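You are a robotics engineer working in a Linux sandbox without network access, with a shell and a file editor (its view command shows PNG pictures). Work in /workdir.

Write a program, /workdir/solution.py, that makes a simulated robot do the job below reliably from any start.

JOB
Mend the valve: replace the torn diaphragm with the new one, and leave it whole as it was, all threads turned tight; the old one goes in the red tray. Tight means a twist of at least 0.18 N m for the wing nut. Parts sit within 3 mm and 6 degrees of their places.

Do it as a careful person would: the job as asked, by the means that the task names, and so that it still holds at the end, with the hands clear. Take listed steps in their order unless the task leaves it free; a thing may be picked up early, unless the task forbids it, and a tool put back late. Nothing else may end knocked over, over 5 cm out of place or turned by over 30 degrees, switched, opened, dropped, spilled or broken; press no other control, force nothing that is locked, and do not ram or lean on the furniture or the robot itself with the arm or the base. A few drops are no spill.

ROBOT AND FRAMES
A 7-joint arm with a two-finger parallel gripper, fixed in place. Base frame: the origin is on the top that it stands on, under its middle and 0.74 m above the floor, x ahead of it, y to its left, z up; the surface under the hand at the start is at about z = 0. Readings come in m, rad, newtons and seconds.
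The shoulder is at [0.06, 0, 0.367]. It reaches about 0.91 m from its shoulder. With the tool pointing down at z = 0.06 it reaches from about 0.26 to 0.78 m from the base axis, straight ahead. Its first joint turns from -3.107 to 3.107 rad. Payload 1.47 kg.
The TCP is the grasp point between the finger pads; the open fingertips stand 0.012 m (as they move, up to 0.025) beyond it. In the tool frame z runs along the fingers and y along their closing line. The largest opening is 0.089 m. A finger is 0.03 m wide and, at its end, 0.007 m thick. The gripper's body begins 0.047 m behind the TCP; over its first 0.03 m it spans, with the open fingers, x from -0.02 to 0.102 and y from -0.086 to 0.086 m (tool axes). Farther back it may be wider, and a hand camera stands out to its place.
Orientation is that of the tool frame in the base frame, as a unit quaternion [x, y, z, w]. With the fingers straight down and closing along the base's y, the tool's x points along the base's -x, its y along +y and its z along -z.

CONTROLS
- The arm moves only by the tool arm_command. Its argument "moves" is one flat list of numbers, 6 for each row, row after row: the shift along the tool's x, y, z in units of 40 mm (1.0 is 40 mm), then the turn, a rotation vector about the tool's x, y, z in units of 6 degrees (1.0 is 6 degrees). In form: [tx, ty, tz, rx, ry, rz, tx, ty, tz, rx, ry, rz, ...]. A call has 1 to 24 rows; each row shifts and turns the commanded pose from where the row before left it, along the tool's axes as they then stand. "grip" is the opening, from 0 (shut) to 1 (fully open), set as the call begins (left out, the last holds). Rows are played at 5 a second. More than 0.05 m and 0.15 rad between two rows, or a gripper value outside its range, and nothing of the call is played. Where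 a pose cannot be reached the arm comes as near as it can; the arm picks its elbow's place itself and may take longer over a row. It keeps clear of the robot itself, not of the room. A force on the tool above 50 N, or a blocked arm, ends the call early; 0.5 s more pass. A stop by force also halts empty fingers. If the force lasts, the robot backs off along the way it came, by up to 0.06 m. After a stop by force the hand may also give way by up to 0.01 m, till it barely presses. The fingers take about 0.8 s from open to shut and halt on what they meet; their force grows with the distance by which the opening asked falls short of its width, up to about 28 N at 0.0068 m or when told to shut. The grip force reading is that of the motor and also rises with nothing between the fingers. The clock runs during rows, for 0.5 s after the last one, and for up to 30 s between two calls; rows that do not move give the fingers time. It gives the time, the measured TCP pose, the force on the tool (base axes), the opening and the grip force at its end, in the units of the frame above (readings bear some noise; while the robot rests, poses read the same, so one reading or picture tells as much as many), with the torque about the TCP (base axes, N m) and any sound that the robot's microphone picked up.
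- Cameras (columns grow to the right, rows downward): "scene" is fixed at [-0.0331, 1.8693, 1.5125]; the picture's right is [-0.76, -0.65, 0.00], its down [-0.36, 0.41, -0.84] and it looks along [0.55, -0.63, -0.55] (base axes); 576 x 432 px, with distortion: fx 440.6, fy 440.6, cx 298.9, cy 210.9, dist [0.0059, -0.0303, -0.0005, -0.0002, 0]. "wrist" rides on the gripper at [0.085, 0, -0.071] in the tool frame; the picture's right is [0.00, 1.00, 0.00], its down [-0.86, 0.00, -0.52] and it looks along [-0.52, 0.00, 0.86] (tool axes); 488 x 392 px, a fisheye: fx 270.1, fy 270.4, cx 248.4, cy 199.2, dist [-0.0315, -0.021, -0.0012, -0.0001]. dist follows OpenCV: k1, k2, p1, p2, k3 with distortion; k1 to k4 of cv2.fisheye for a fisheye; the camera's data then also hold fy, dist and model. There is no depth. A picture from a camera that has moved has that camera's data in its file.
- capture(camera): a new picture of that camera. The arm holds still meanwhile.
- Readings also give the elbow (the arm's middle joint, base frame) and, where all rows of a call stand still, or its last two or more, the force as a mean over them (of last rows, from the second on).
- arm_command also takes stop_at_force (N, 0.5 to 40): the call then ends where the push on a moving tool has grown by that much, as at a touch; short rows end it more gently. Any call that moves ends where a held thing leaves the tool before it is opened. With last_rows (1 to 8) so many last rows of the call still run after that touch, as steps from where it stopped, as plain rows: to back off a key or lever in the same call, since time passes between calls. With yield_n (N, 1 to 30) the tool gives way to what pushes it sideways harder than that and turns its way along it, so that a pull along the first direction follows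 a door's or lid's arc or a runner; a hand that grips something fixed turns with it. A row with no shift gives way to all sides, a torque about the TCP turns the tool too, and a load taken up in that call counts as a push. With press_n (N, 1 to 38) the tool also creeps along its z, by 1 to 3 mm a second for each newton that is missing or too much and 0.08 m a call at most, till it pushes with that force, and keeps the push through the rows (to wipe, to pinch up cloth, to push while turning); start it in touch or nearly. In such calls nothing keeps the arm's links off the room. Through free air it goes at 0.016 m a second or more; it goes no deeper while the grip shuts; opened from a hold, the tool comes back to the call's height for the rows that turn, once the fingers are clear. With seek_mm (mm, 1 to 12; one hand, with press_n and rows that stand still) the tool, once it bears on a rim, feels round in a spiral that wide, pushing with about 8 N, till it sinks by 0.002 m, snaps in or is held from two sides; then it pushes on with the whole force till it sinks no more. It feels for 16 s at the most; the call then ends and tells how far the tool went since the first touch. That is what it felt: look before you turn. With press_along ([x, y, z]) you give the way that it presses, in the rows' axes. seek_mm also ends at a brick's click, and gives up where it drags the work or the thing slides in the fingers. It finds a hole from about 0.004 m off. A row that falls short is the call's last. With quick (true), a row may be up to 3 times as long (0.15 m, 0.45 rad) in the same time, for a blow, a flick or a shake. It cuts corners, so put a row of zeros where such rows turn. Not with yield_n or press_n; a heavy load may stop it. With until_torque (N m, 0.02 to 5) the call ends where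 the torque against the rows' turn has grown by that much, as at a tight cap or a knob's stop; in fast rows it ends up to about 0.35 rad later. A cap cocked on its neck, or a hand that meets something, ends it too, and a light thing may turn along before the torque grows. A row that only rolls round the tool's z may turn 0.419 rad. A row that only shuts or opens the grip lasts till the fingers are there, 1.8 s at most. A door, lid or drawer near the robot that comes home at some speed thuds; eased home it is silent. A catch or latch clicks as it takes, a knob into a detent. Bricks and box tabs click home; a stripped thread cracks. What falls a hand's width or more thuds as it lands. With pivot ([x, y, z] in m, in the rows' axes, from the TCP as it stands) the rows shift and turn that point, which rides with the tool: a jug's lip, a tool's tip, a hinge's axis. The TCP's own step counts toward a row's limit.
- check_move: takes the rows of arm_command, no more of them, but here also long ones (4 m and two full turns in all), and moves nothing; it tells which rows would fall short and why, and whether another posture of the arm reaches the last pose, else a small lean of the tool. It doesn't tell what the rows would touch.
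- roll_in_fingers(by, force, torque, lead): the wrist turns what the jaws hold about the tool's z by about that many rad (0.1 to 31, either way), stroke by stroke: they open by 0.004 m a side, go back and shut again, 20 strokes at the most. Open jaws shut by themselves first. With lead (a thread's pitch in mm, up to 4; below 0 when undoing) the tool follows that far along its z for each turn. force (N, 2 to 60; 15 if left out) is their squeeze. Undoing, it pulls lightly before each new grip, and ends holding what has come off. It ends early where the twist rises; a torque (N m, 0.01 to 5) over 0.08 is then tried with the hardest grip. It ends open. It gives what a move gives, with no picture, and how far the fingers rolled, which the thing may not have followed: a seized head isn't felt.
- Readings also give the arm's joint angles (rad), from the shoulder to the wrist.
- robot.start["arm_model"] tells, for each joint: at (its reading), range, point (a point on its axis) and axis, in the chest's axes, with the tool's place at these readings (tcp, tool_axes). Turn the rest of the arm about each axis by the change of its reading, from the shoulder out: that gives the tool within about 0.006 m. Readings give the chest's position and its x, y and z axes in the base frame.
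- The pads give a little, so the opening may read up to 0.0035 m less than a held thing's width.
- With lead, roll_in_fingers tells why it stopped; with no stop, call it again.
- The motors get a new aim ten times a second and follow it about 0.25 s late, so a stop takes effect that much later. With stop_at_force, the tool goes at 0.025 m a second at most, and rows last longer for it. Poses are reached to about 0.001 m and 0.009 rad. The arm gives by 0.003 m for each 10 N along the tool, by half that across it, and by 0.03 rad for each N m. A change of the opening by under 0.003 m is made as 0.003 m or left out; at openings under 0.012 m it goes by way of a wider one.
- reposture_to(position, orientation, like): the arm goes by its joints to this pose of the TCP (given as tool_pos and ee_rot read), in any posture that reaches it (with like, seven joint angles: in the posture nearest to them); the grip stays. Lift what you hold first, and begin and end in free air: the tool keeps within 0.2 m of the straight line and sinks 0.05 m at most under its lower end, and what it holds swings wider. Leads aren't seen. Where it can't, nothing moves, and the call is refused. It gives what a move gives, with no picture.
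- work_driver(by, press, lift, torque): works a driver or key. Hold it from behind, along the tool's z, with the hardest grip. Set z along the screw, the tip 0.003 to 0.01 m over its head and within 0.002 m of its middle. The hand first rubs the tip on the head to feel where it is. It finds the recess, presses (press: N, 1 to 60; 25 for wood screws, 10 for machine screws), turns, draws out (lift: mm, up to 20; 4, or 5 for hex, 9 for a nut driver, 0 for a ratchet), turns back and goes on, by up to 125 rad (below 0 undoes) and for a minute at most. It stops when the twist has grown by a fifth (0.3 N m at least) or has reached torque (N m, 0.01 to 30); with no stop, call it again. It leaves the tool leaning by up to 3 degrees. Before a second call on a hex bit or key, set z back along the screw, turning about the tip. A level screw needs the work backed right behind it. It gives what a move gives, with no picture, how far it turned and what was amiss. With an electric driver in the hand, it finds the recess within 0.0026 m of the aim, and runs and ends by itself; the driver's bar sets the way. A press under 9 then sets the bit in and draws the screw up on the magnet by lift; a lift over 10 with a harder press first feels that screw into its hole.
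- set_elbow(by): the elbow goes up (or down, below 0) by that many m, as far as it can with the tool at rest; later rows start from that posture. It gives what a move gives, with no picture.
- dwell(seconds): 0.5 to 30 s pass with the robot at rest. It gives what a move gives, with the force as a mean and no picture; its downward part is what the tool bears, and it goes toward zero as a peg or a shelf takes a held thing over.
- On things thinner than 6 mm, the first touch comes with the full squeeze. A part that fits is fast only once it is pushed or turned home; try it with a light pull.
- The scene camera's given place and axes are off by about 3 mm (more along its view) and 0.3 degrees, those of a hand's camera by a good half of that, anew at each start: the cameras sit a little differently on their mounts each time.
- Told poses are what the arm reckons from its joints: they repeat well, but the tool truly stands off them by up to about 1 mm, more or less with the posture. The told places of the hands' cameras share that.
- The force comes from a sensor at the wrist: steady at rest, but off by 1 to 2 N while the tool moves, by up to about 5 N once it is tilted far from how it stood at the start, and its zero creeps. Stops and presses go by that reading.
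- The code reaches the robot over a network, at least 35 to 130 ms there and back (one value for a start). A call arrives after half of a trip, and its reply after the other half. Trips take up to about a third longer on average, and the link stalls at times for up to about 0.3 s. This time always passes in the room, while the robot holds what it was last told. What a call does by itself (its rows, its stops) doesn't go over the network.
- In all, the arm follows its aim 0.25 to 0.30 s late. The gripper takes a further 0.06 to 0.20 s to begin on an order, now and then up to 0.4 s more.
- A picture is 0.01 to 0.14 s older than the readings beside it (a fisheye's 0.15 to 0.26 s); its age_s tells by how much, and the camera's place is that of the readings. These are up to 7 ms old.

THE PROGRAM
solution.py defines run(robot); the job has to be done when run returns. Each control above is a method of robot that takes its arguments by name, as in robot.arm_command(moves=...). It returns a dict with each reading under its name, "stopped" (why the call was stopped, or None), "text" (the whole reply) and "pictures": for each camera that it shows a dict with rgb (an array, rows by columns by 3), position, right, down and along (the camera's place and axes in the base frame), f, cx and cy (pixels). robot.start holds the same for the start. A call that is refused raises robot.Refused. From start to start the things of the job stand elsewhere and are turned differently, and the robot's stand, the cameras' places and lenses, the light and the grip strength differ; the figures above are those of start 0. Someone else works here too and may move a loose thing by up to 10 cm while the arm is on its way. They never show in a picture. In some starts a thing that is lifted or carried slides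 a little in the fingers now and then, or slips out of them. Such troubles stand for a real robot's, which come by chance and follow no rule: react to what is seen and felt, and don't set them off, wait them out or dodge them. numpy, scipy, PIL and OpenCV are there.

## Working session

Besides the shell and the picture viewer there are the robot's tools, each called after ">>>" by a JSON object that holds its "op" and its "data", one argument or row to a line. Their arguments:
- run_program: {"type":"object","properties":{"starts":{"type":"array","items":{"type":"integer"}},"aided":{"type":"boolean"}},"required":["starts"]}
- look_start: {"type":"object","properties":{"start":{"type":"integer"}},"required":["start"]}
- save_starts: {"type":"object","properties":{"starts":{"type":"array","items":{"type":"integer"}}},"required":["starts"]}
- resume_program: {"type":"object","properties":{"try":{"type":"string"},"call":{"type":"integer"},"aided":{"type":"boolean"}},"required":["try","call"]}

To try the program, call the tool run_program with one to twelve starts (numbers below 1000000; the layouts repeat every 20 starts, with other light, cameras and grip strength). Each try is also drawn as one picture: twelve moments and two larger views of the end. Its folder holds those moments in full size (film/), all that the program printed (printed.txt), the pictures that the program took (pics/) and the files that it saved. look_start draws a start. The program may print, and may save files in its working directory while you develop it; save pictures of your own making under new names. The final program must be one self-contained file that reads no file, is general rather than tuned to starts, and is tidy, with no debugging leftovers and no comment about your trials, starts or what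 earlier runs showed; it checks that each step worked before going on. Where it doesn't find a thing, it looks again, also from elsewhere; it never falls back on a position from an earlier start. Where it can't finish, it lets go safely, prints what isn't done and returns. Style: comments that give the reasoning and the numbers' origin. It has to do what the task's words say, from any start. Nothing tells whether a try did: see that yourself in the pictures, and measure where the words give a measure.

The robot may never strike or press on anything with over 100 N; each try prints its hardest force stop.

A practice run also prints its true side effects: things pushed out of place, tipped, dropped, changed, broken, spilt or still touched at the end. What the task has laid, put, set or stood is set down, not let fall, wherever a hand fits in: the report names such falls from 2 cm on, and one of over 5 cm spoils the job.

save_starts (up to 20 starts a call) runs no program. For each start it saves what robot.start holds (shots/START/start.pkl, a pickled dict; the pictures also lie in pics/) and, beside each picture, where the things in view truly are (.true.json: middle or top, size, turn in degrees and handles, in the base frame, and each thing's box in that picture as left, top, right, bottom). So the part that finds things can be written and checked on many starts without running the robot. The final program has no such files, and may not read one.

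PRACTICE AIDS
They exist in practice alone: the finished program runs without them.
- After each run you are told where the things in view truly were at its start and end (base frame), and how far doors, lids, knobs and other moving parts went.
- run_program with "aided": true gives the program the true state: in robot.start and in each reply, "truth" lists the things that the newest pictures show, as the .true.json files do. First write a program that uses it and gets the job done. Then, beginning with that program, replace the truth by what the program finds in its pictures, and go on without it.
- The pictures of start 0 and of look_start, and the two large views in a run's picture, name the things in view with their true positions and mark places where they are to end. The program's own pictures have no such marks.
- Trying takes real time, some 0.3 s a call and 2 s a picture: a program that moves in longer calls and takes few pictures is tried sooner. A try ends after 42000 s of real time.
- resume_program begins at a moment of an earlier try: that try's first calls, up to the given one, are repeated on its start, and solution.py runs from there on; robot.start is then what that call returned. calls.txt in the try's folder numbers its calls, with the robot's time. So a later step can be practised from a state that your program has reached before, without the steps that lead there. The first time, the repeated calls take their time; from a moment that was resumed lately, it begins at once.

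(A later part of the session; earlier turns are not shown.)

```bash
cd /workdir && cat src/e_scene.py
```

```text
# --------------------------------------------------------------------------
# What is where
# --------------------------------------------------------------------------

# Shares of confirmed edges. A model that is truly there has 0.55 to 0.9; on bare wood it has about 0.15.
# A wide search needs more, as the best of many wrong places reaches 0.5, and of all attitudes 0.55.
# A small part on its side, half hidden by the fingers, may have as little as 0.3.
VALVE_SEEN, PART_GLIMPSED, PART_SEEN, PART_FOUND, PART_PERCHED = 0.42, 0.28, 0.42, 0.53, 0.57

# The bench within the arm's reach, in cells of 4 mm.
CELL = 4 * MM
BENCH = np.stack(np.meshgrid(np.arange(0.04, 0.86, CELL), np.arange(-0.52, 0.48, CELL), [0.0], indexing='ij'), -1)[:, :, 0]
CELLS = BENCH.reshape(-1, 3)

# Whatever isn't bare wood is taken to be as high as the trays' rims.
RIM = 26 * MM
# Edges are rounded, so faces lie up to this far outside the solids that are fitted to the edges.
ROUNDING = 1.4 * MM


def on_map(grid, points):
    """A bench map's values under these points."""
    index = np.clip(np.rint((points[..., :2] - BENCH[0, 0, :2]) / CELL).astype(int), 0, np.subtract(grid.shape, 1))
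    return grid[index[..., 0], index[..., 1]]


def clearance(mask):
    """Distance of each cell from the nearest one outside the mask, with specks of noise closed."""
    mask = cv2.morphologyEx(mask.astype(np.uint8), cv2.MORPH_CLOSE, np.ones((2, 2), np.uint8))
    return cv2.distanceTransform(np.pad(mask, 1), cv2.DIST_L2, 5)[1:-1, 1:-1] * CELL


def spread_out(cost, apart, count=16):
    """The cheapest cells, that far apart."""
    cells = []
    while len(cells) < count and cost.min() < np.inf:
        cells.append(CELLS[np.argmin(cost)])
        cost = np.where(level_distance(CELLS, cells[-1]) < apart, np.inf, cost)
    return cells


def bench_map(views, paint, z=0.0):
    """The cells that show that paint at that height in any of the views."""
    return np.any([view.plan(paint, CELLS + z * UP) for view in views], axis=0).reshape(BENCH.shape[:2])


def blobs(view, paint, z):
    """Middles of the patches of one paint, largest first, taken to lie at that height."""
    _, _, stats, middles = cv2.connectedComponentsWithStats(view.painted(paint).astype(np.uint8))
    order = [k for k in 1 + np.argsort(-stats[1:, cv2.CC_STAT_AREA]) if stats[k, cv2.CC_STAT_AREA] >= 12]
    points = view.on_level(middles[order], z)
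    return points[view.shows(points) & (reach_of(points) < 0.8)] if order else points


def paint_share(views, part, position, axes, others):
    """How much of a part has its paint, in the view that shows most of it."""
    inner = position + part.core @ axes.T
    shares = [0.0]
    for view in views:
        seen = view.shows(inner, 0.0)
        for solid in others:
            seen &= solid.entry(view.eye, inner - view.eye) > 1
        if seen.sum() > 10:
            shares.append(view.sample(view.project(inner[seen]), view.painted(part.paint)).mean())
    return max(shares)


class Scene:
    """The valve, its parts and the free bench, as last seen."""

    def __init__(self):
        self.parts = {part.name: part for part in make_parts()}
        self.parts['new diaphragm'].where = 'lost'
        self.position, self.axes = None, np.eye(3)
        self.bare = self.red = np.zeros(BENCH.shape[:2], bool)
        self.leaflet_foot, self.rims = None, []

    def having(self, *places):
        return [part for part in self.parts.values() if part.where in places]

    def solids(self, *places, without=None):
        return [solid for part in self.having(*places) if part is not without for solid in part.shape]

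    def all_but(self, part):
        """Every known solid except that part's."""
        body = placed(VALVE_BODY, self.axes, self.position) if self.position is not None else []
        return body + self.solids('valve', 'loose', 'hand', without=part)

    def heights(self, part):
        """A bench map of the top of every known solid except that part's, seen from far above."""
        eye, tops = at_height(CELLS.mean(0), 1000.0), np.zeros(len(CELLS))
        for solid in self.all_but(part):
            near = np.linalg.norm((CELLS - solid.middle)[:, :2], axis=1) < 0.1
            tops[near] = np.maximum(tops[near], (1 - solid.entry(eye, CELLS[near] - eye, ROUNDING)) * eye[2])
        return tops.reshape(BENCH.shape[:2])

    def ground(self, points):
        """The height of the bench under these points, or of the leaflet: that stands
        along the bench's right edge, leans back at 63 degrees and is 0.27 m high."""
        return np.clip(2 * (self.leaflet_foot - points[..., 1]), 0, 0.27)

    def skyline(self, part):
        """A bench map of what the hand and that part must keep above, 8 mm wider than the things are."""
        tops = np.max([self.heights(part), self.ground(BENCH), np.where(self.bare, 0.0, RIM)], axis=0)
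        return cv2.dilate(tops, np.ones((5, 5), np.uint8))

    def obstacles(self, part):
        """Points on the edges and tops of every known solid except that part's, and on the trays' rims."""
        tops = CELLS + (self.heights(part).reshape(-1, 1) - ROUNDING) * UP
        return np.vstack([skin(self.all_but(part)), tops[tops[:, 2] > 0], *self.rims])

    def unknown(self, points):
        """Which points are low enough to meet a tray."""
        return (points[:, 2] < RIM) & ~on_map(self.bare, points) & (level_distance(points, self.position) > 90 * MM)

    @property
    def red_tray(self):
        return CELLS[np.argmax(clearance(self.red))]

    def find_rims(self, views):
        """Note the trays' rims: the outline, at their height, of what has their paint in all the views."""
        self.rims = []
        for paint, z in (('red', 24 * MM), ('white', 11 * MM)):
            points = CELLS + z * UP
            denied = np.any([view.shows(points) & ~view.plan(paint, points) for view in views], axis=0)
            tray = bench_map(views, paint, z) & ~denied.reshape(BENCH.shape[:2])
            tray = cv2.dilate(tray.astype(np.uint8), np.ones((3, 3), np.uint8))
            for outline in cv2.findContours(tray, cv2.RETR_EXTERNAL, cv2.CHAIN_APPROX_NONE)[0]:
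                if (60 * MM) ** 2 < cv2.contourArea(outline) * CELL ** 2 < (160 * MM) ** 2:
                    corners = BENCH[tuple(cv2.convexHull(outline)[:, 0, ::-1].T)] + z * UP
                    self.rims += [dotted(*side, 2 * MM)[:, :3] for side in zip(corners, np.roll(corners, 1, 0))]

    # ---- the valve

    def set_valve(self, position, axes):
        self.position, self.axes = position, axes
        for part in self.having('valve'):
            part.position, part.axes = self.seat_of(part)

    def seat_of(self, part):
        return self.position + self.axes @ part.seat + part.rise * UP, self.axes @ about_z(part.seat_yaw)

    def turn_on_seat(self, nut, yaw):
        nut.seat_yaw = yaw - yaw_of(self.axes)
        nut.position, nut.axes = self.seat_of(nut)

    @property
    def valve_model(self):
        """The body with the large parts that are on it, in the valve's frame."""
        large = [part for part in self.having('valve') if part.radius > 20 * MM or part.name == 'cap']
        return VALVE_BODY + [s for part in large for s in placed(part.solids[:1], about_z(part.seat_yaw), part.seat)]

    def choose_valve(self, view, model, starts, others):
        """Fit the model from each of these poses, and keep the best fit if it is good enough."""
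        poses = [fit_edges([view], model, *pose, others, reaches=(6, 3, 2, 2)) for pose in starts]
        merits = [agreement([view], placed(model, axes, position), others) for position, axes in poses]
        if max(merits, default=0) < VALVE_SEEN:
            return False
        self.set_valve(*poses[np.argmax(merits)])
        return True

    def search_valve(self, view, middles):
        """Look for the valve in the tile round each of these places, at any turn."""
        model = self.valve_model
        guesses = [(at_height(middle, 0), about_z(yaw * DEG)) for middle in middles for yaw in range(0, 360, 6)]
        return self.choose_valve(view, model, likely_poses([view], model, guesses, [], 12), self.solids('hand'))

    def track_valve(self, view):
        """Follow the valve's body from its last place, as work on it may shift it; False if it isn't there."""
        turned = [(self.position, about_z(turn * DEG) @ self.axes) for turn in range(-9, 10, 3)]
        starts = [(self.position, self.axes)] + likely_poses([view], VALVE_BODY, turned, [], 2)
        return self.choose_valve(view, VALVE_BODY, starts, self.solids('valve', 'loose', 'hand'))

    def calibrate(self, views, mount):
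        """Fit the camera's seat together with the valve, which all the views must agree on."""
        nuts = [s for part in self.having('valve') if part.is_nut for s in part.shape]
        self.set_valve(*fit_edges(views, self.valve_model, self.position, self.axes, nuts,
                                  reaches=(8, 6, 4, 3, 2, 2), mount=mount))
        model = placed(self.valve_model, self.axes, self.position)
        return min(agreement([view], model, nuts) for view in views) > VALVE_SEEN

    def read_turn(self, views, part):
        """The axes of a standing nut or coil, from its wings or terminals. These are
        too thin for a fit that starts beside them, so every turn is tried."""
        others = self.all_but(part)
        position, _ = fit_edges(views, part.solids[:2], part.position, part.axes, others, SHIFTS, (3, 2, 2))
        others += placed(part.solids[:2], part.axes, position)
        yaws = np.arange(0, part.period, 1.5 * DEG)
        merit = np.array([(confirmed(views, placed(part.solids[2:], about_z(yaw), position), others) - 0.3).sum()
                          for yaw in yaws])
        return about_z(yaws[np.argmax(2 * merit + np.roll(merit, 1) + np.roll(merit, -1))])

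    def in_seat(self, part, position, axes):
        """Whether that pose is the part's seat, as far as pictures can tell: one view errs by up to 1.7 mm."""
        seat, seat_axes = self.seat_of(part)
        askew = wrap(yaw_of(axes) - yaw_of(seat_axes), part.period) if part.period else 0.0
        return np.linalg.norm(position - seat) < 2.5 * MM and axes[2, 2] > np.cos(5 * DEG) and abs(askew) < 3 * DEG

    def shows_seated(self, view, part):
        seat, axes = self.seat_of(part)
        evidence, position, _ = self.rate([view], part, seat, axes, SHIFTS)
        return evidence > 0 and self.in_seat(part, position, axes)

    # ---- loose parts

    def possible(self, part, position, axes, others):
        """Whether a part can be in that pose. Over its seat it rightly encloses other solids."""
        if sum(np.linalg.norm(position - place) < 8 * MM for place in part.missed_at) > 1:
            return False
        core = position + part.core @ axes.T
        sunk = np.any([core[:, 2] < self.ground(core)] + [solid.contains(core) for solid in others], axis=0)
        return sunk.mean() < 0.08 or level_distance(position, self.seat_of(part)[0]) < 3 * MM

    def rate(self, views, part, position, axes, freedom=None):
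        """Fit a part that lies about there. Returns the evidence for it (0 if it isn't there) and its pose.
        Evidence is summed, so that of two poses the one that explains more edges wins."""
        others = self.all_but(part)
        if freedom is None:
            freedom = SHIFTS if abs(axes[2, 2]) > 0.99 and part.period != np.pi else SHIFTS_AND_YAW
        position, axes = fit_edges(views, part.solids, position, axes, others, freedom, (3, 2, 2, 2))
        marks = confirmed(views, placed(part.solids, axes, position), others)
        if not self.possible(part, position, axes, others):
            return 0.0, position, axes
        if part.paint and paint_share(views, part, position, axes, others) < 0.2:
            return 0.0, position, axes
        return max(0.0, marks.sum() - PART_SEEN * max(len(marks), 30)), position, axes

    def track_part(self, view, part):
        """Follow a loose part from its last pose, by up to half a tile; False if it isn't there."""
        last = part.position, part.axes
        poses = [last] + likely_poses([view], part.solids, [last], self.all_but(part), 1)
        evidence, *pose = max((self.rate([view], part, *pose) for pose in poses), key=lambda rated: rated[0])
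        if evidence:
            part.position, part.axes = pose
        return evidence > 0

    def levels_at(self, heights, point):
        """The levels on which a part may lie in the tile round a point."""
        tile = np.abs(BENCH - at_height(point, 0)).max(2) < TILE / 2
        levels, counts = np.unique(np.round(heights[tile] / MM), return_counts=True)
        in_tray = (tile & ~self.bare & (heights == 0)).sum() > 40
        return {0.0, TRAY_FLOOR * in_tray, *(levels[counts >= 12] * MM)}

    def candidates(self, views, part, guesses, count):
        others = self.all_but(part)
        return [pose for pose in likely_poses(views, part.solids, guesses, others, 400)
                if self.possible(part, *pose, others)][:count]

    def resting_poses(self, views, part, middles, rests):
        """Likely poses of a part that lies on a level or rides on its seat."""
        heights, attitudes = self.heights(part), part.attitudes(rests or part.rests)
        guesses = [part.resting(at_height(middle, level), axes)
                   for middle in middles for level in self.levels_at(heights, middle) for axes in attitudes]
        poses = self.candidates(views, part, guesses, 120)
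        seat, seat_axes = self.seat_of(part)
        if rests is None and any(level_distance(middle, seat) < 2 * TILE for middle in middles):
            turns = part.attitudes(part.rests[:1], 20 * DEG if part.is_nut else np.pi)
            poses += [(seat + rise * UP, seat_axes @ turn) for turn in turns
                      for rise in np.arange(0, part.entry + 3 * MM, 3 * MM)]
        return poses

    def perched_poses(self, views, part, middles):
        """Likely poses of a part that leans on or hangs from something. A fit finds its way from 30 degrees and 10 mm."""
        tops, step = np.maximum(self.heights(part), np.where(self.bare, 0.0, RIM)), 30 * DEG
        attitudes = [about_z(yaw) @ about_x(tilt) @ about_z(spin)
                     for tilt in np.arange(step / 2, np.pi / (1 + part.reversible), step)
                     for yaw in np.arange(0, 2 * np.pi, step / np.sin(tilt))
                     for spin in np.arange(0, np.pi if part.period == np.pi else step, 1.5 * step)]
        guesses = [part.resting(at_height(middle, level), axes) for middle in middles for axes in attitudes
                   for level in np.arange(0, tops[level_distance(BENCH, middle) < TILE / 2 + part.radius].max(initial=0), 10 * MM)]
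        return [fit_edges(views, part.solids, *pose, self.all_but(part), ANY_TWIST, (8, 8, 6, 6, 4, 3))
                for pose in self.candidates(views, part, guesses, 60)]

    def search_part(self, views, part, middles, rests=None):
        """Look for a part in the tile round each of these places; in any attitude, unless its rests are given."""
        def best(poses, freedom):
            return max((self.rate(views, part, *pose, freedom) for pose in poses),
                       key=lambda rated: rated[0], default=(0.0, *self.seat_of(part)))

        evidence, position, axes = best(self.resting_poses(views, part, middles, rests), ANY_TWIST[[0, 1, 2, 5]])
        perched = [] if rests else self.perched_poses(views, part, middles)
        leaning = best([(position, axes), *perched] if evidence else perched, ANY_TWIST)
        # That it leans has to show clearly, as more freedom always fits a little better.
        differs = leaning[2][:, 2] @ axes[:, 2] < np.cos(5 * DEG) or np.linalg.norm(leaning[1] - position) > 6 * MM
        if leaning[0] > 1.3 * evidence and differs:
            _, position, axes = leaning
            needed = PART_PERCHED
        else:
            # The heights of the bench and of the trays' floors are known better than they can be seen.
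            foot = part.resting(np.zeros(3), axes)[0][2]
            level = 0.0 if on_map(self.bare, position) else TRAY_FLOOR
            if abs(position[2] - foot - level) < (2 * MM if level else 5 * MM):
                position = at_height(position, level + foot)
            _, position, axes = self.rate(views, part, position, axes)
            needed = PART_FOUND if evidence else np.inf
        if agreement(views, placed(part.solids, axes, position), self.all_but(part)) < needed:
            return False
        last_yaw = yaw_of(part.axes)
        part.lay(position, axes)
        if part.upright and part.name == 'coil':
            part.axes = self.read_turn(views, part)
        elif part.period == np.pi and abs(wrap(yaw_of(part.axes) - last_yaw)) > np.pi / 2:
            part.axes = part.axes @ about_z(np.pi)
        return True

    # ---- places to put things

    def free_spots(self, part):
        """Places on bare wood for a part, best first: near the valve, with room all round for the fingers."""
        from_valve = level_distance(CELLS, self.position)
        room = np.minimum(clearance(self.bare).ravel(), from_valve - 100 * MM)
        for other in self.parts.values():
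            place = other.middle if other.where == 'loose' else other.spot
            if other is not part and place is not None:
                margin = 70 * MM if other.name == 'new diaphragm' and not other.put else other.radius
                room = np.minimum(room, level_distance(CELLS, place) - margin)
        # Between 0.3 and 0.58 m from the shoulder the tool points down at any roll.
        off_course = abs(reach_of(CELLS) - 0.44)
        cost = from_valve + 14 * np.maximum(min(part.radius + 48 * MM, 88 * MM) - room, 0) + 0.3 * off_course
        if part.spot is not None:
            cost -= 0.1 * (level_distance(CELLS, part.spot) < CELL / 2)
        return spread_out(np.where((room > part.radius + 12 * MM) & (off_course < 0.14), cost, np.inf), 40 * MM)

    def tray_spots(self, view):
        """Places in the red tray, best first: well inside its rim, and towards the valve."""
        red = bench_map([view], 'red', 12 * MM)
        room = clearance(red).ravel()
        if room.max() < 36 * MM:
            return []
        self.red = red
        inside = room > min(42 * MM, room.max() - 3 * MM)
        return [spot + TRAY_FLOOR * UP
                for spot in spread_out(np.where(inside, level_distance(CELLS, self.position), np.inf), 12 * MM)]

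    def in_red_tray(self, part):
        outline = cv2.convexHull(CELLS[(clearance(self.red) > 8 * MM).ravel() & (
            level_distance(CELLS, self.red_tray) < 0.1), :2].astype(np.float32))
        return cv2.pointPolygonTest(outline, part.middle[:2].tolist(), False) > 0 and part.middle[2] < 20 * MM
```

```bash
cd /workdir && cat src/f_grips.py
```

```text
# --------------------------------------------------------------------------
# Planning how to take a part and how to put it down
# --------------------------------------------------------------------------

TIP = 25 * MM
# To get hold of what lies flat on the bench, the fingertips may aim this far into it: that makes 3 N.
GRAZE = 1 * MM
# With the fingertips on the bench, the rest of the hand clears it at leans from -38 to 68 degrees.
LEANS = np.array([-35, -28, -20, -10, 0, 10, 20, 30, 40, 50, 58, 65]) * DEG
HEADINGS = np.arange(0, 360, 15) * DEG
# Costs only rank the ways. Having to take a part a second time outweighs any awkward hold or pose.
SECOND_GO = 15


class Hold:
    """A part's pose in the tool frame, and the opening with which the fingers come and go.
    The usual hold is the one with which the part is fitted: upright, centred, at its set height."""

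    def __init__(self, pinch, offset, turn, opening, usual=False):
        self.pinch, self.offset, self.turn, self.opening, self.usual = pinch, offset, turn, opening, usual

    def tool_pose(self, position, axes):
        tool_axes = axes @ self.turn.T
        return position - tool_axes @ self.offset, tool_axes

    def part_pose(self, tool, tool_axes):
        return tool + tool_axes @ self.offset, tool_axes @ self.turn


def usual_hold(part, yaw, spare=22 * MM):
    """The wings of a nut are wider than its hub, and the open fingers must clear them."""
    pinch = part.pinches[0]
    return Hold(pinch, (part.tips + TIP) * UP, pointing_down(yaw).T @ part.axes,
                pinch.width + spare + 2 * MM * part.is_nut, usual=True)


def room_ahead(points, width, opening, shifts=np.zeros(1)):
    """How far the hand can go along its z before it meets one of the points (tool frame), for each shift
    along its x. The fingers count from their opening down to the width, with 1.5 mm to spare."""
    room, across = np.full(len(shifts), np.inf), abs(points[:, 1])
    for (*_, inner, _, _, shut_front), (x0, x1, _, outer, _, front) in zip(hand_boxes(width), hand_boxes(opening)):
        beside = points[(across > inner + 0.8 * MM) & (across < outer + 1.5 * MM)]
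        x, z = beside[:, 0] - shifts[:, None], beside[:, 2] - max(front, shut_front)
        room = np.minimum(room, np.where((x > x0 - 1.5 * MM) & (x < x1 + 1.5 * MM), z, np.inf).min(1, initial=np.inf))
    return room - 0.7 * MM


def hand_depth(pinch, opening, up):
    """How far the hand reaches below the TCP, open or shut, with that direction of the tool frame upwards."""
    return -min((hand_points(gap, 1.0) @ up).min() for gap in (pinch.gap, opening))


def righting_lean(part, turn):
    """The lean at which a part that is held with this turn stands upright."""
    middle = LEANS.mean()
    return middle + wrap(np.arctan2(turn[0, 2], -turn[2, 2]) - middle, np.pi if part.reversible else 2 * np.pi)


def toppling_cost(part, tilt):
    """A part that is let go with a tilt falls on its foot, up to the tilt that brings its middle over the foot's
    rim. If the hand can't turn it that far, it is best laid on its side, to be stood up from there in a second go;
    one that lies so already gains only a better place by that."""
    tipping = np.arctan2(np.abs(part.skin[part.skin[:, 2] < MM, 1]).max(), part.height / 2)
    tilt = abs(wrap(tilt))
    if tilt < 0.8 * tipping:
        return 6 * tilt
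    return 30 * abs(tilt - part.side_tilt) + SECOND_GO * (1 if part.axes[2, 2] < np.cos(part.side_tilt + 10 * DEG) else 2)


def release_lean(part, turn):
    """The best lean at which to let go of a part that is held with this turn, and its cost."""
    wanted = righting_lean(part, turn)
    leans = np.clip(wrap(wanted + np.array([0, -1, 1]) * part.side_tilt), LEANS[0], LEANS[-1])
    return min((toppling_cost(part, wanted - lean), lean) for lean in leans)[::-1]


def arm_cost(scene, position, axes, opening):
    """How awkward a tool pose is. With the wrist within 0.255 m of the shoulder the arm gets in its own way."""
    roll = abs(roll_of(position, axes))
    if roll > 165 * DEG or reach_of(position - 0.25 * axes[:, 2]) < 0.255:
        return np.inf
    points = position + hand_points(opening) @ axes.T
    if (points[:, 2] < scene.ground(points) - GRAZE).any():
        return np.inf
    lean = np.arccos(min(1.0, -axes[2, 2]))
    return (3 if is_steep(axes) else 0.4) * roll + 1.5 * lean + min(4.0, 0.05 * scene.unknown(points).sum())


def closing_lines(part, pinch):
    """Tool axes at no lean whose closing line suits the pinch and is within 30 degrees of level."""
    along = part.axes[:, 2]
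    if pinch.across is not None:
        # Level fingers get nearer to the bench, and may do for a part that lies a little askew.
        line = part.axes @ pinch.across
        lines = [line] + [unit(at_height(line, 0))] * bool(0.03 < abs(line[2]) < 0.4)
    elif abs(along[2]) > np.cos(15 * DEG):
        lines = [unit(np.cross(about_z(yaw)[:, 0], along)) for yaw in HEADINGS[:12]]
    else:
        level = unit(np.cross(UP, along))
        lines = [Rotation.from_rotvec(along * spin * DEG).apply(level) for spin in (0, -20, 20)]
    return [np.column_stack([x, y, np.cross(x, y)])
            for line in lines if abs(line[2]) < 0.5 for y in (line, -line) for x in [unit(np.cross(UP, y))]]


def place_pads(part, pinch, axes, obstacles, opening):
    """With these tool axes, the hold in which the pads bear best and the part can best be stood up; and its cost."""
    turn = axes.T @ part.axes
    line, own = pinch.line @ turn.T, part.skin @ turn.T
    side = line[:, 1].mean()
    shifts = np.arange(line[:, 0].min() - 12 * MM, line[:, 0].max() + 12.1 * MM, 1.5 * MM)
    x, z = np.meshgrid(shifts, np.arange(line[:, 2].min(), line[:, 2].max() + 15 * MM, 0.4 * MM) - TIP, indexing='ij')
    points = np.vstack([own, (obstacles - part.position) @ axes]) - [0, side, 0]

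    def standoff(up):
        """How far the hand stays above the part's lowest point, for that upward direction in the tool frame."""
        return x * up[0] + side * up[1] + z * up[2] - hand_depth(pinch, opening, up) - (own @ up).min()

    # Each millimetre of the line counts in full once it is 3.5 mm inside the edges of both pads.
    askew = 0.0 if pinch.across is None else abs(turn[2] @ pinch.across) * pinch.width / 2
    depth = z[..., None] + TIP - line[:, 2]
    inside = np.minimum(15 * MM - abs(line[:, 0] - x[..., None]), np.minimum(depth, TIP - depth) - askew)
    bearing_length = np.clip((inside - 0.5 * MM) / (3 * MM), 0, 1).sum(-1)
    release, toppling = release_lean(part, turn)
    # Where the fingers reach the bench before the part does, it falls the rest of the way.
    fall = np.maximum(MM - standoff(pointing_down(0, release)[2]), 0)
    cost = 0.5 * np.maximum(9 - bearing_length, 0) + 0.6 * fall / MM + 0.03 * abs(x - line[:, 0].mean()) / MM + toppling
    free = (z <= room_ahead(points, pinch.width, opening, shifts)[:, None]) & (standoff(axes[2]) > -GRAZE)
    cost = np.where(free & (bearing_length > 2.4), cost, np.inf)
    best = np.unravel_index(np.argmin(cost), cost.shape)
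    return cost[best], Hold(pinch, -np.array([x[best], side, z[best]]), turn, opening)


def ways_to_take(scene, part):
    """Holds for a loose part that touch nothing else, best first: the usual ones, then all others."""
    obstacles = scene.obstacles(part)

    def ranked(options):
        costs = []
        for cost, hold in options:
            position, axes = hold.tool_pose(part.position, part.axes)
            failures = sum(np.linalg.norm(place - part.position) < 10 * MM and angle_between(tried, axes) < 25 * DEG
                           for place, tried in part.failed_grips)
            if cost < np.inf and not (hold.usual and failures > 1):
                costs.append((cost + 5 * failures + arm_cost(scene, position, axes, hold.opening), hold))
        return [hold for cost, hold in sorted(costs, key=lambda option: option[0]) if cost < np.inf]

    def usual_options():
        for axes in closing_lines(part, part.pinches[0]):
            for extra, spare in ((0, 22 * MM), (2, 10 * MM)):
                hold = usual_hold(part, yaw_of(axes), spare)
                position, axes = hold.tool_pose(part.position, part.axes)
                # The coil and the bracket go on the valve one way round, which the last joint must allow.
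                roll = abs(roll_of(*hold.tool_pose(*scene.seat_of(part)))) if part.period and not part.is_nut else 0.0
                if room_ahead((obstacles - position) @ axes, hold.pinch.width, hold.opening)[0] >= 0:
                    yield extra + roll + 9 * (roll > 160 * DEG), hold

    def other_options():
        for rank, pinch in enumerate(part.pinches):
            for axes in (leaned(level, lean) for level in closing_lines(part, pinch) for lean in LEANS):
                for extra, spare in ((0, 20 * MM), (2, 9 * MM)):
                    cost, hold = place_pads(part, pinch, axes, obstacles, pinch.width + spare)
                    yield cost + extra + rank + 4 * abs(axes[2, 1]), hold

    if part.upright:
        yield from ranked(usual_options())
    yield from ranked(other_options())


def ways_to_shift(scene, part):
    """For a part that can't be taken where it lies: tool poses with the shut fingertips behind it or on top of it,
    each with a shift that takes it away from what is near, and whether that is a push; best first."""
    obstacles, own = scene.obstacles(part), part.position + part.skin @ part.axes.T
    floor, top = part.floor, own[:, 2].max()
    trays = CELLS[scene.unknown(CELLS) & ~scene.unknown(at_height(part.middle, 0)[None])]
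    walls = cKDTree(np.vstack([obstacles[obstacles[:, 2] > floor + 3 * MM], trays, [SHOULDER_X, 0, 0]])[:, :2])
    # 45 mm is room enough for a finger and its linkage.
    paths = [np.outer(np.linspace(0, 45 * MM, 7), about_z(heading)[:, 0]) for heading in HEADINGS]
    paths.sort(key=lambda path: -sum(walls.query((own + shift)[:, :2])[0].min() for shift in path))
    options = []
    # Leaning fingers bear with one edge of their ends.
    for lean, x in ((0, 0), (0, -10), (0, 10), (-20, 15), (-35, 15), (25, -15), (45, -15), (60, -15)):
        for axes in (pointing_down(bearing(part.middle) + heading, lean * DEG) for heading in HEADINGS):
            edge = axes @ [x * MM, 0, TIP]
            fingers = hand_points(0.0) @ axes.T - edge
            near = (obstacles[level_distance(obstacles, part.middle) < (0.2 if lean == 0 else 0.4)] + edge) @ axes
            for rank, path in enumerate(paths[:9]):
                ahead = unit(path[-1])
                back = (fingers[fingers[:, 2] < top - floor] @ ahead).max() - ((own - part.middle) @ ahead).min()
                behind = at_height(part.middle - (back + 3 * MM) * ahead, floor + 2.5 * MM)
                # Friction on its top moves a flat part well, but only rolls or rocks the others.
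                for cost, tip, pushes in ((3, behind, True), (0 if part.upright else 8, at_height(part.middle, top), False)):
                    if all(room_ahead(near - (tip + shift) @ axes, 0.0, 0.0)[0] > 0 for shift in path):
                        cost += rank + 0.1 * abs(x) + 2 * pushes * abs(ahead @ axes[:, 0])
                        options.append((cost + arm_cost(scene, tip - edge, axes, 0.0), tip - edge, axes, path[-1], pushes))
    return [way for cost, *way in sorted(options, key=lambda option: option[0]) if cost < np.inf]


def can_stand_up(scene, part, position, axes):
    """Whether one more go would stand the part up, if it lay in that pose."""
    now, part.position, part.axes = (part.position, part.axes), position, axes
    hold = next(ways_to_take(scene, part), None)
    part.position, part.axes = now
    return hold is not None and release_lean(part, hold.turn)[1] < SECOND_GO


def ways_to_put(scene, part, spots):
    """Tool poses that set the held part on one of the spots, as upright as may be; best first."""
    hold, obstacles, options = part.hold, scene.obstacles(part), []
    wanted, release = righting_lean(part, hold.turn), release_lean(part, hold.turn)[0]
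    leans = [release] + [lean for lean in LEANS if 4 * DEG < abs(lean - release) < 25 * DEG]
    for rank, spot in enumerate(spots):
        for axes in (pointing_down(bearing(spot) + heading, lean) for heading in HEADINGS for lean in leans):
            lean = np.arcsin(axes[2, 0])
            position = hold.tool_pose(*part.resting(spot, axes @ hold.turn))[0]
            position[2] = max(position[2], spot[2] + 0.2 * MM + hand_depth(hold.pinch, hold.opening, axes[2]))
            cost = 0.5 * rank + 2 * toppling_cost(part, wanted - lean) + arm_cost(scene, position, axes, hold.opening)
            options.append((cost, spot, position, axes))
    for cost, spot, position, axes in sorted(options, key=lambda option: option[0]):
        # The opening is widened here, so that the part can be taken again from a slightly different place.
        if cost < np.inf and room_ahead((obstacles - position) @ axes, 0.0, hold.opening + 8 * MM)[0] > 3 * MM:
            if cost < 2 * SECOND_GO or can_stand_up(scene, part, *part.resting(spot, axes @ hold.turn)):
                yield spot, position, axes
```

```bash
cd /workdir && cat src/g_handling.py
```

```text
# --------------------------------------------------------------------------
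# Looking and handling
# --------------------------------------------------------------------------

SURVEY_SPOTS = [(0.47, -0.08), (0.47, 0.10), (0.40, -0.20), (0.58, -0.08), (0.38, 0.05), (0.56, -0.24)]
SURVEY_HEIGHT = 0.34
# From this far back the camera sees a part well, and the fingertips are clear of the tallest one.
HOVER = 42 * MM
# Parts are carried low, so that one that slips has no long fall, but this far above what is under them.
CLEARANCE = 14 * MM
# The thinnest thing that the fingers can hold is a nut's wing, at 2.5 mm.
EMPTY = 1.2 * MM


class Missing(Trouble):
    """A thing that a thorough search did not find."""


def backed_off(pose, distance=HOVER):
    position, axes = pose
    return position - distance * axes[:, 2], axes


class Handler:
    """Finds, takes, carries and sets down parts."""

    def __init__(self, robot):
        self.arm, self.scene = Arm(robot), Scene()
        self.idle_force, self.idle_twist = self.arm.force, self.arm.twist

    @property
    def held(self):
        return next(iter(self.scene.having('hand')), None)

    @property
    def headroom(self):
        """A part that slides down the fingers must not come to hang into what is under it."""
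        return max(CLEARANCE, self.held.height - self.held.tips + 3 * MM) if self.held else CLEARANCE

    # ---- moving

    def check_hold(self):
        """Follow the held part with the hand, and make sure that it is still held as it was."""
        arm, part = self.arm, self.held
        if not part:
            return
        part.position, part.axes = part.hold.part_pose(arm.position, arm.axes)
        if 'left the tool' in str(arm.now['stopped']):
            arm.rest(4)
        if arm.gap < EMPTY:
            part.where = 'lost'
            raise Trouble(f'the {part.name} has slipped out of the fingers')
        if not part.hold.usual or part.hold.pinch.matches(arm.gap):
            return
        # If a part slips while it rides on the bonnet's tube, the fingers shut on the tube. They
        # may have lifted it since, so they go down till it bears before they open.
        if any(other.pinches[0].matches(arm.gap) and level_distance(arm.position, other.position) < 10 * MM
               for other in self.scene.having('valve')):
            part.where = 'lost'
            arm.resync()
            self.feel_towards(at_height(arm.aim, part.seat[2] + TIP))
            arm.rest(4, part.hold.opening)
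            raise Trouble(f'the {part.name} has slipped out of the fingers')
        raise Trouble(f'the {part.name} has shifted in the fingers')

    def has_slid(self, view, part):
        """Whether the held part shows 3 mm or more down the fingers. Chance makes a difference of up to 4 edge points."""
        slides, others = np.arange(-2 * MM, part.height - part.tips, MM), self.scene.all_but(part)
        merit = np.array([(confirmed([view], placed(part.shape, np.eye(3), slide * view.tool_axes[:, 2]), others,
                                     0.5 * MM) - 0.3).sum() for slide in slides])
        return merit.max() > merit[slides < 2.5 * MM].max() + 8

    def go(self, position, axes=None, via=(), **options):
        """A move through free air."""
        for route in (via, ()):
            stopped = self.arm.move(position, axes, route, **options)
            self.check_hold()
            if stopped:
                break
            if np.linalg.norm(self.arm.position - position) < 3 * MM:
                return
        raise Trouble(f'a move fell short ({stopped or "out of reach"})')

    def feel_towards(self, position, force=3.0, step=1.5 * MM):
        """Go on till something is touched; returns whether it was. The stop comes 0.25 s late,
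        so at 1.5 mm a row the push grows by about 6 N more."""
        stopped = self.arm.move(position, step=step, free=False, stop_at_force=force)
        self.check_hold()
        return bool(stopped)

    def safe_levels(self, poses, opening=None):
        """For each tool pose, the lowest height at which the hand and what it holds clear everything."""
        part, skyline = self.held, self.scene.skyline(self.held)
        points = [hand_points(round(gap, 3)) for gap in (self.arm.gap, opening or self.arm.gap)]
        points = np.vstack(points + ([part.hold.offset + part.skin @ part.hold.turn.T] if part else []))
        return np.array([(on_map(skyline, position + points @ axes.T) - points @ axes[2]).max() + self.headroom
                         for position, axes in poses])

    def route(self, position, axes, step, opening=None):
        """Poses on the way to there: up, round the robot as low as the things on the bench allow, and down."""
        start, start_axes = self.arm.aim, self.arm.aim_axes
        if level_distance(start, position) < 4 * MM and angle_between(axes, start_axes) < 6 * DEG:
            return []
        stages = [(start, start_axes), (position, axes)]
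        # A steep lean is taken up and given up on the spot.
        stages[1:1] = [(point, pointing_down(yaw_of(turn))) for point, turn in stages if is_steep(turn)]
        arc = [pose for a, b in zip(stages, stages[1:]) for pose in poses_round(*a, *b, 0.9 * step, 0.13)]
        # The arm lags and cuts corners, so each pose is also as high as its neighbours must be.
        levels = np.pad(self.safe_levels(arc, opening), 1, mode='edge')
        floors = [min(start[2], position[2]) if self.held else point[2] for point, _ in arc]
        floors[0], floors[-1] = start[2], position[2]
        return [(at_height(point, max(floors[k], *levels[k:k + 3])), turn) for k, (point, turn) in enumerate(arc)]

    def travel(self, position, axes, opening=None):
        """Pictures are up to 0.26 s old, so the move ends with a row of rest."""
        step = 20 * MM if self.held else 35 * MM
        self.go(position, axes, self.route(position, axes, step, opening), step=step, opening=opening, after=1)

    def can_reach(self, pose, opening=None):
        """Whether the arm gets to that pose by way of the one that lies back along the fingers, and up again."""
        hover = backed_off(pose)
        way = self.route(*hover, 60 * MM, opening)
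        return self.arm.reaches(*way[::len(way) // 12 + 1], hover, pose, hover, (at_height(hover[0], 0.22), hover[1]))

    def straighten(self):
        """Leans can leave the elbow off to one side or the wrist flipped, which costs reach and roll; undo that."""
        arm, joints = self.arm, self.arm.now['joint angles']
        if self.held or (abs(joints[2]) < 0.6 and abs(joints[4]) < 1.2 and arm.axes[2, 2] < -np.cos(25 * DEG)):
            return
        heading = bearing(arm.aim)
        position = about_z(heading)[:, 0] * np.clip(reach_of(arm.aim), 0.35, 0.5) + [SHOULDER_X, 0, SURVEY_HEIGHT]
        # From such a posture these moves may fall short. It is enough to be high up, as the joints do the rest.
        for pose in ((at_height(arm.aim, SURVEY_HEIGHT), arm.aim_axes), (position, pointing_down(heading))):
            arm.move(*pose, step=35 * MM)
            arm.resync()
            if arm.position[2] < 0.2:
                raise Trouble('the hand does not come up')
        arm.reposture(position, pointing_down(heading))

    # ---- looking

    def look(self):
        view, part = self.arm.look(), self.held
        if part:
            part.position, part.axes = part.hold.part_pose(view.tool, view.tool_axes)
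        return view

    def look_down_on(self, point, height, roll=0.0):
        """A picture with that point near its middle. The camera looks back at 31 degrees."""
        ahead = min(0.6 * (height + 0.071) - 0.085, 0.04)
        position = at_height(point + about_z(bearing(point) + roll)[:, 0] * ahead, height)
        position += about_z(bearing(position))[:, 0] * (np.clip(reach_of(position), 0.28, 0.62) - reach_of(position))
        axes, opening = pointing_down(bearing(position) + roll), None if self.held else FULL_OPENING
        position[2] = max(height, self.safe_levels([(position, axes)], opening)[0])
        self.travel(position, axes, opening)
        return self.look()

    def survey(self):
        """Find the valve, calibrate the camera on it, find the red tray and the spare, and share out the bare bench."""
        arm, scene = self.arm, self.scene
        self.go(at_height(arm.aim, max(arm.aim[2], SURVEY_HEIGHT)), opening=FULL_OPENING)
        arm.reposture(at_height(SURVEY_SPOTS[0], SURVEY_HEIGHT), pointing_down(0))
        views, spare = [], scene.parts['new diaphragm']
        for spot in SURVEY_SPOTS:
            self.go(at_height(spot, SURVEY_HEIGHT), pointing_down(0), after=1)
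            view = self.look()
            views.append(view)
            if scene.position is None:
                scene.search_valve(view, blobs(view, 'yellow', 114 * MM)[:3])
            scene.red = bench_map(views, 'red', 12 * MM)
            if len(views) > 1 and scene.position is not None and clearance(scene.red).max() > 30 * MM:
                break
        if scene.position is None or not scene.red.any():
            raise Missing(f'the {"valve" if scene.position is None else "red tray"} is not to be seen')
        # The leaflet stands 60 mm beyond the red tray's right rim, give or take 15 mm at its ends.
        scene.leaflet_foot = scene.red_tray[1] - 105 * MM
        self.calibrate()
        for view in views:
            view.remount(arm.mount)
        scene.bare = clearance(bench_map(views, 'wood')) > 0
        if not any(scene.search_part([view], spare, blobs(view, 'blue', 15 * MM)[:12], spare.rests[:1]) for view in views):
            spare.position = (scene.position + [SHOULDER_X, 0, 0]) / 2
            self.find_part(spare)
        for part in sorted(scene.having('valve'), key=lambda part: -part.radius):
            if part.name != 'torn diaphragm':
                part.spot = next(iter(scene.free_spots(part)), None)

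    def calibrate(self):
        """Views from four sides show how the camera sits; two from farther back pin its roll."""
        arm, scene = self.arm, self.scene
        for _ in range(3):
            views, middle = [], scene.position
            for roll, back, height in ((-90, 60, 200), (-135, 10, 160), (-45, 10, 160), (45, 10, 160),
                                       (135, 10, 160), (90, 60, 200)):
                yaw = bearing(middle) + roll * DEG
                self.go(at_height(middle - back * MM * about_z(yaw)[:, 0], height * MM), pointing_down(yaw), after=2)
                views.append(self.look())
            if scene.calibrate(views, arm.mount):
                for nut in scene.having('valve'):
                    if nut.is_nut:
                        scene.turn_on_seat(nut, yaw_of(scene.read_turn(views, nut)))
                return
            arm.mount[:] = 0
            self.find_valve()
        raise Missing('the views of the valve do not agree')

    def find_valve(self):
        """Look for the valve anew, as it may have been moved by up to 0.1 m."""
        middle = self.scene.position
        self.go(at_height(self.arm.aim, max(self.arm.aim[2], 0.22)))
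        for roll in (0, 90, -90):
            if self.scene.search_valve(self.look_down_on(middle, 0.22, roll * DEG), tiles_round(middle, 0.1)):
                return
        raise Missing('the valve is not to be seen')

    def hover_at_valve(self, pose_of, opening=None):
        """Go to a pose that depends on the valve's, and see the valve from there."""
        for _ in range(4):
            position, axes = pose_of()
            self.travel(position, axes, opening)
            view = self.look()
            if not self.scene.track_valve(view):
                self.find_valve()
            elif level_distance(pose_of()[0], position) < 4 * MM:
                return view
        raise Trouble('the valve does not stay in sight')

    def find_part(self, part):
        """Look for a part from three sides, first round its last place and then in widening rings:
        a round part that falls can roll a long way. Patches of its paint are looked at first."""
        scene, last, visited = self.scene, at_height(part.position, 0), []
        stations = [last + radius * about_z(angle)[:, 0] for radius, count in ((0, 1), (0.16, 6), (0.32, 12))
                    for angle in np.arange(count) * 2 * np.pi / count]
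        while stations:
            station = stations.pop(0)
            station[1] = max(station[1], scene.leaflet_foot + 40 * MM)
            if visited and (station[0] < 0.1 or station[1] > 0.36 or reach_of(station) > 0.72
                            or min(level_distance(station, place) for place in visited) < 70 * MM):
                continue
            visited.append(station)
            self.straighten()
            views = [self.look_down_on(station, 0.19, roll * DEG) for roll in (100, 0, -100)]
            patches = [at_height(patch, 0) for view in views
                       for patch in (blobs(view, part.paint, 12 * MM)[:3] if part.paint else [])]
            near = [patch for patch in patches if level_distance(patch, station) < 0.13]
            if scene.search_part(views, part, near) or scene.search_part(views, part, tiles_round(station, 0.11)):
                return scene.find_rims(views)
            if len(visited) < 6:
                stations = patches + stations
        part.missed_at = []
        raise Missing(f'the {part.name} is not to be seen')

    # ---- taking

    def approach(self, part, hold):
        """Feel the way in along the fingers till they are round the part."""
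        arm = self.arm
        position, axes = hold.tool_pose(part.position, part.axes)
        self.go(position + axes[:, 2] * ((arm.aim - position) @ axes[:, 2]), axes)
        if not self.feel_towards(position, 4.0, 2.5 * MM):
            return arm.settle(position, axes, 0.5 * MM)
        # A touch just short of the goal is the fingertips on what the part lies on.
        if np.linalg.norm(arm.position - position) > 2.5 * MM:
            raise Trouble(f'something is in the way to the {part.name}')
        self.go(arm.aim + 0.8 * MM * UP)

    def close_on(self, part, hold):
        """Shut the fingers, again if a jolt has halted them; they centre the part between them."""
        arm = self.arm
        self.idle_force, self.idle_twist = arm.force, arm.twist
        arm.rest(5, 0.0)
        if arm.now['stopped']:
            arm.rest(5, 0.0)
        # Squeezed across its wings, a nut that lies on its hub rolls up on the lower wing and ends held by the hub.
        if part.is_nut and hold.pinch is not part.pinches[0] and part.pinches[0].matches(arm.gap):
            across, floor = hold.turn[1], part.floor
            spin = about_z(wrap(np.arctan2(-across[0], across[1]), np.pi))
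            hold.pinch, hold.turn, part.axes = part.pinches[0], hold.turn @ spin, part.axes @ spin
            part.position = part.position + (floor - part.floor) * UP
        if not hold.pinch.matches(arm.gap):
            if arm.gap < EMPTY:
                part.missed_at.append(part.position)
            arm.rest(4, hold.opening)
            raise Trouble(f'the {part.name} is not between the fingers')
        hold.offset[::2] = ((part.position - arm.position) @ arm.axes)[::2]
        part.hold = hold

    def lift(self, part):
        """Draw a gripped part straight back. The valve is loose and weighs only 14.5 N,
        so a part that sticks in it would take it along."""
        arm, was = self.arm, part.where
        seat = self.scene.seat_of(part)[0]
        engaged = seat[2] + part.entry - part.position[2] if level_distance(part.position, seat) < 10 * MM else 0.0
        start = arm.aim, arm.aim_axes
        part.where, part.put, part.fastened = 'hand', None, False
        arm.move(*backed_off(start, 6 * MM), step=MM, free=False, after=2)
        self.check_hold()
        stuck = arm.force[2] - self.idle_force[2] < -7
        if stuck or self.feel_towards(backed_off(start, max(engaged + 5 * MM, 12 * MM))[0], 7.0, 4 * MM):
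            arm.move(*start, step=2 * MM, free=False, stop_at_force=20)
            self.check_hold()
            arm.rest(4, part.hold.opening)
            part.where = 'valve' if was == 'valve' else 'lost'
            raise Trouble(f'the {part.name} sticks')

    def shift_clear(self, part):
        """Push a part into the open with the shut fingertips, or draw it there by a light press on its top."""
        arm, part.where, part.failed_grips = self.arm, 'lost', []
        way = next((way for way in ways_to_shift(self.scene, part)[:40] if self.can_reach(way[:2])), None)
        if way is None:
            return
        position, axes, shift, pushes = way
        self.travel(*backed_off((position, axes)), 0.0)
        if pushes:
            self.feel_towards(position, 4.0, 2.5 * MM)
            self.feel_towards(arm.aim + shift, 4.0, 3 * MM)
        elif self.feel_towards(position + 6 * MM * UP, 4.0, 3 * MM) or not self.feel_towards(position - 8 * MM * UP, 2.0):
            part.missed_at.append(part.position)
        else:
            arm.move(arm.aim + shift, step=3 * MM, free=False, press_n=5, press_along=(-axes[2]).tolist())
        part.position = part.position + at_height(arm.position - position, 0)
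        arm.resync()
        self.feel_towards(backed_off((arm.aim + 5 * MM * UP, axes))[0], 10.0, 5 * MM)

    def pick_up(self, part):
        """Take a loose part. Someone may move it as the hand comes, so it is looked at up to the last moment."""
        arm, scene = self.arm, self.scene
        hold = next((hold for hold in islice(ways_to_take(scene, part), 60)
                     if self.can_reach(hold.tool_pose(part.position, part.axes), hold.opening)), None)
        if hold is None or len(part.failed_grips) > 2:
            self.shift_clear(part)
            raise Trouble(f'the {part.name} lay out of the fingers\' reach')
        place, axes = part.position, hold.tool_pose(part.position, part.axes)[1]
        part.failed_grips.append((place, axes))
        self.travel(*backed_off(hold.tool_pose(part.position, part.axes)), hold.opening)
        view = self.look()
        seen = scene.track_part(view, part) or (
            not hold.usual and agreement([view], part.shape, scene.all_but(part)) > PART_GLIMPSED)
        if not seen or np.linalg.norm(part.position - place) > 6 * MM:
            part.where = 'lost'
            part.missed_at.append(place)
            part.failed_grips.pop()
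            raise Trouble(f'the {part.name} is not where it was')
        part.where, place = 'lost', part.position
        self.approach(part, hold)
        # The fingers hide too much of a part that lies on its side; there their gap has to tell.
        if hold.usual and not (scene.track_part(self.look(), part) and np.linalg.norm(part.position - place) < 3 * MM):
            raise Trouble(f'the {part.name} has moved')
        self.close_on(part, hold)
        self.lift(part)
        part.failed_grips, part.missed_at, scene.rims = [], [], []

    # ---- putting down

    def let_go(self, part):
        """Ease off the push, open and draw back. The arm gives 0.3 mm a newton."""
        arm = self.arm
        arm.move(arm.aim + np.clip(arm.now['force'][2] - 1.0, 0, 8) * GIVE * UP, free=False)
        self.check_hold()
        part.where = 'lost'
        arm.rest(4, part.hold.opening)
        self.go(*backed_off((arm.position, arm.aim_axes)), step=15 * MM, after=1)

    def set_down(self, part, spots, place):
        """Stand the held part on one of the spots, and see it stand there."""
        scene = self.scene
        way = next((way for way in islice(ways_to_put(scene, part, spots), 60) if self.can_reach(way[1:])), None)
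        if way is None:
            raise Trouble(f'the hand has no room to set the {part.name} down')
        spot, position, axes = way
        self.travel(position + (self.headroom if part.hold.usual else 25 * MM) * UP, axes)
        # Squeezed rubber judders against a hard floor, so a diaphragm is let go a hair above it.
        if part.hold.pinch.is_soft:
            self.feel_towards(position + 1.5 * MM * UP)
        elif not self.feel_towards(position - 8 * MM * UP):
            raise Trouble(f'nothing is under the {part.name}')
        self.let_go(part)
        part.put = place
        if place == 'bench':
            part.spot = spot
        # One that was let go with a tilt has toppled, and has to be searched for.
        if abs(part.axes[2, 2]) > np.cos(8 * DEG):
            part.lay(part.position, part.axes)
            part.position, part.axes = at_height(part.position, spot[2]), about_z(yaw_of(part.axes))
            if not scene.track_part(self.look(), part):
                part.where = 'lost'

    def discard(self, part):
        scene = self.scene
        for roll in (0, 50, -50):
            spots = scene.tray_spots(self.look_down_on(scene.red_tray, 0.16 + abs(roll) * 2 * MM, roll * DEG))
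            if spots:
                return self.set_down(part, spots, 'tray')
        raise Trouble('the red tray is not to be seen')
```

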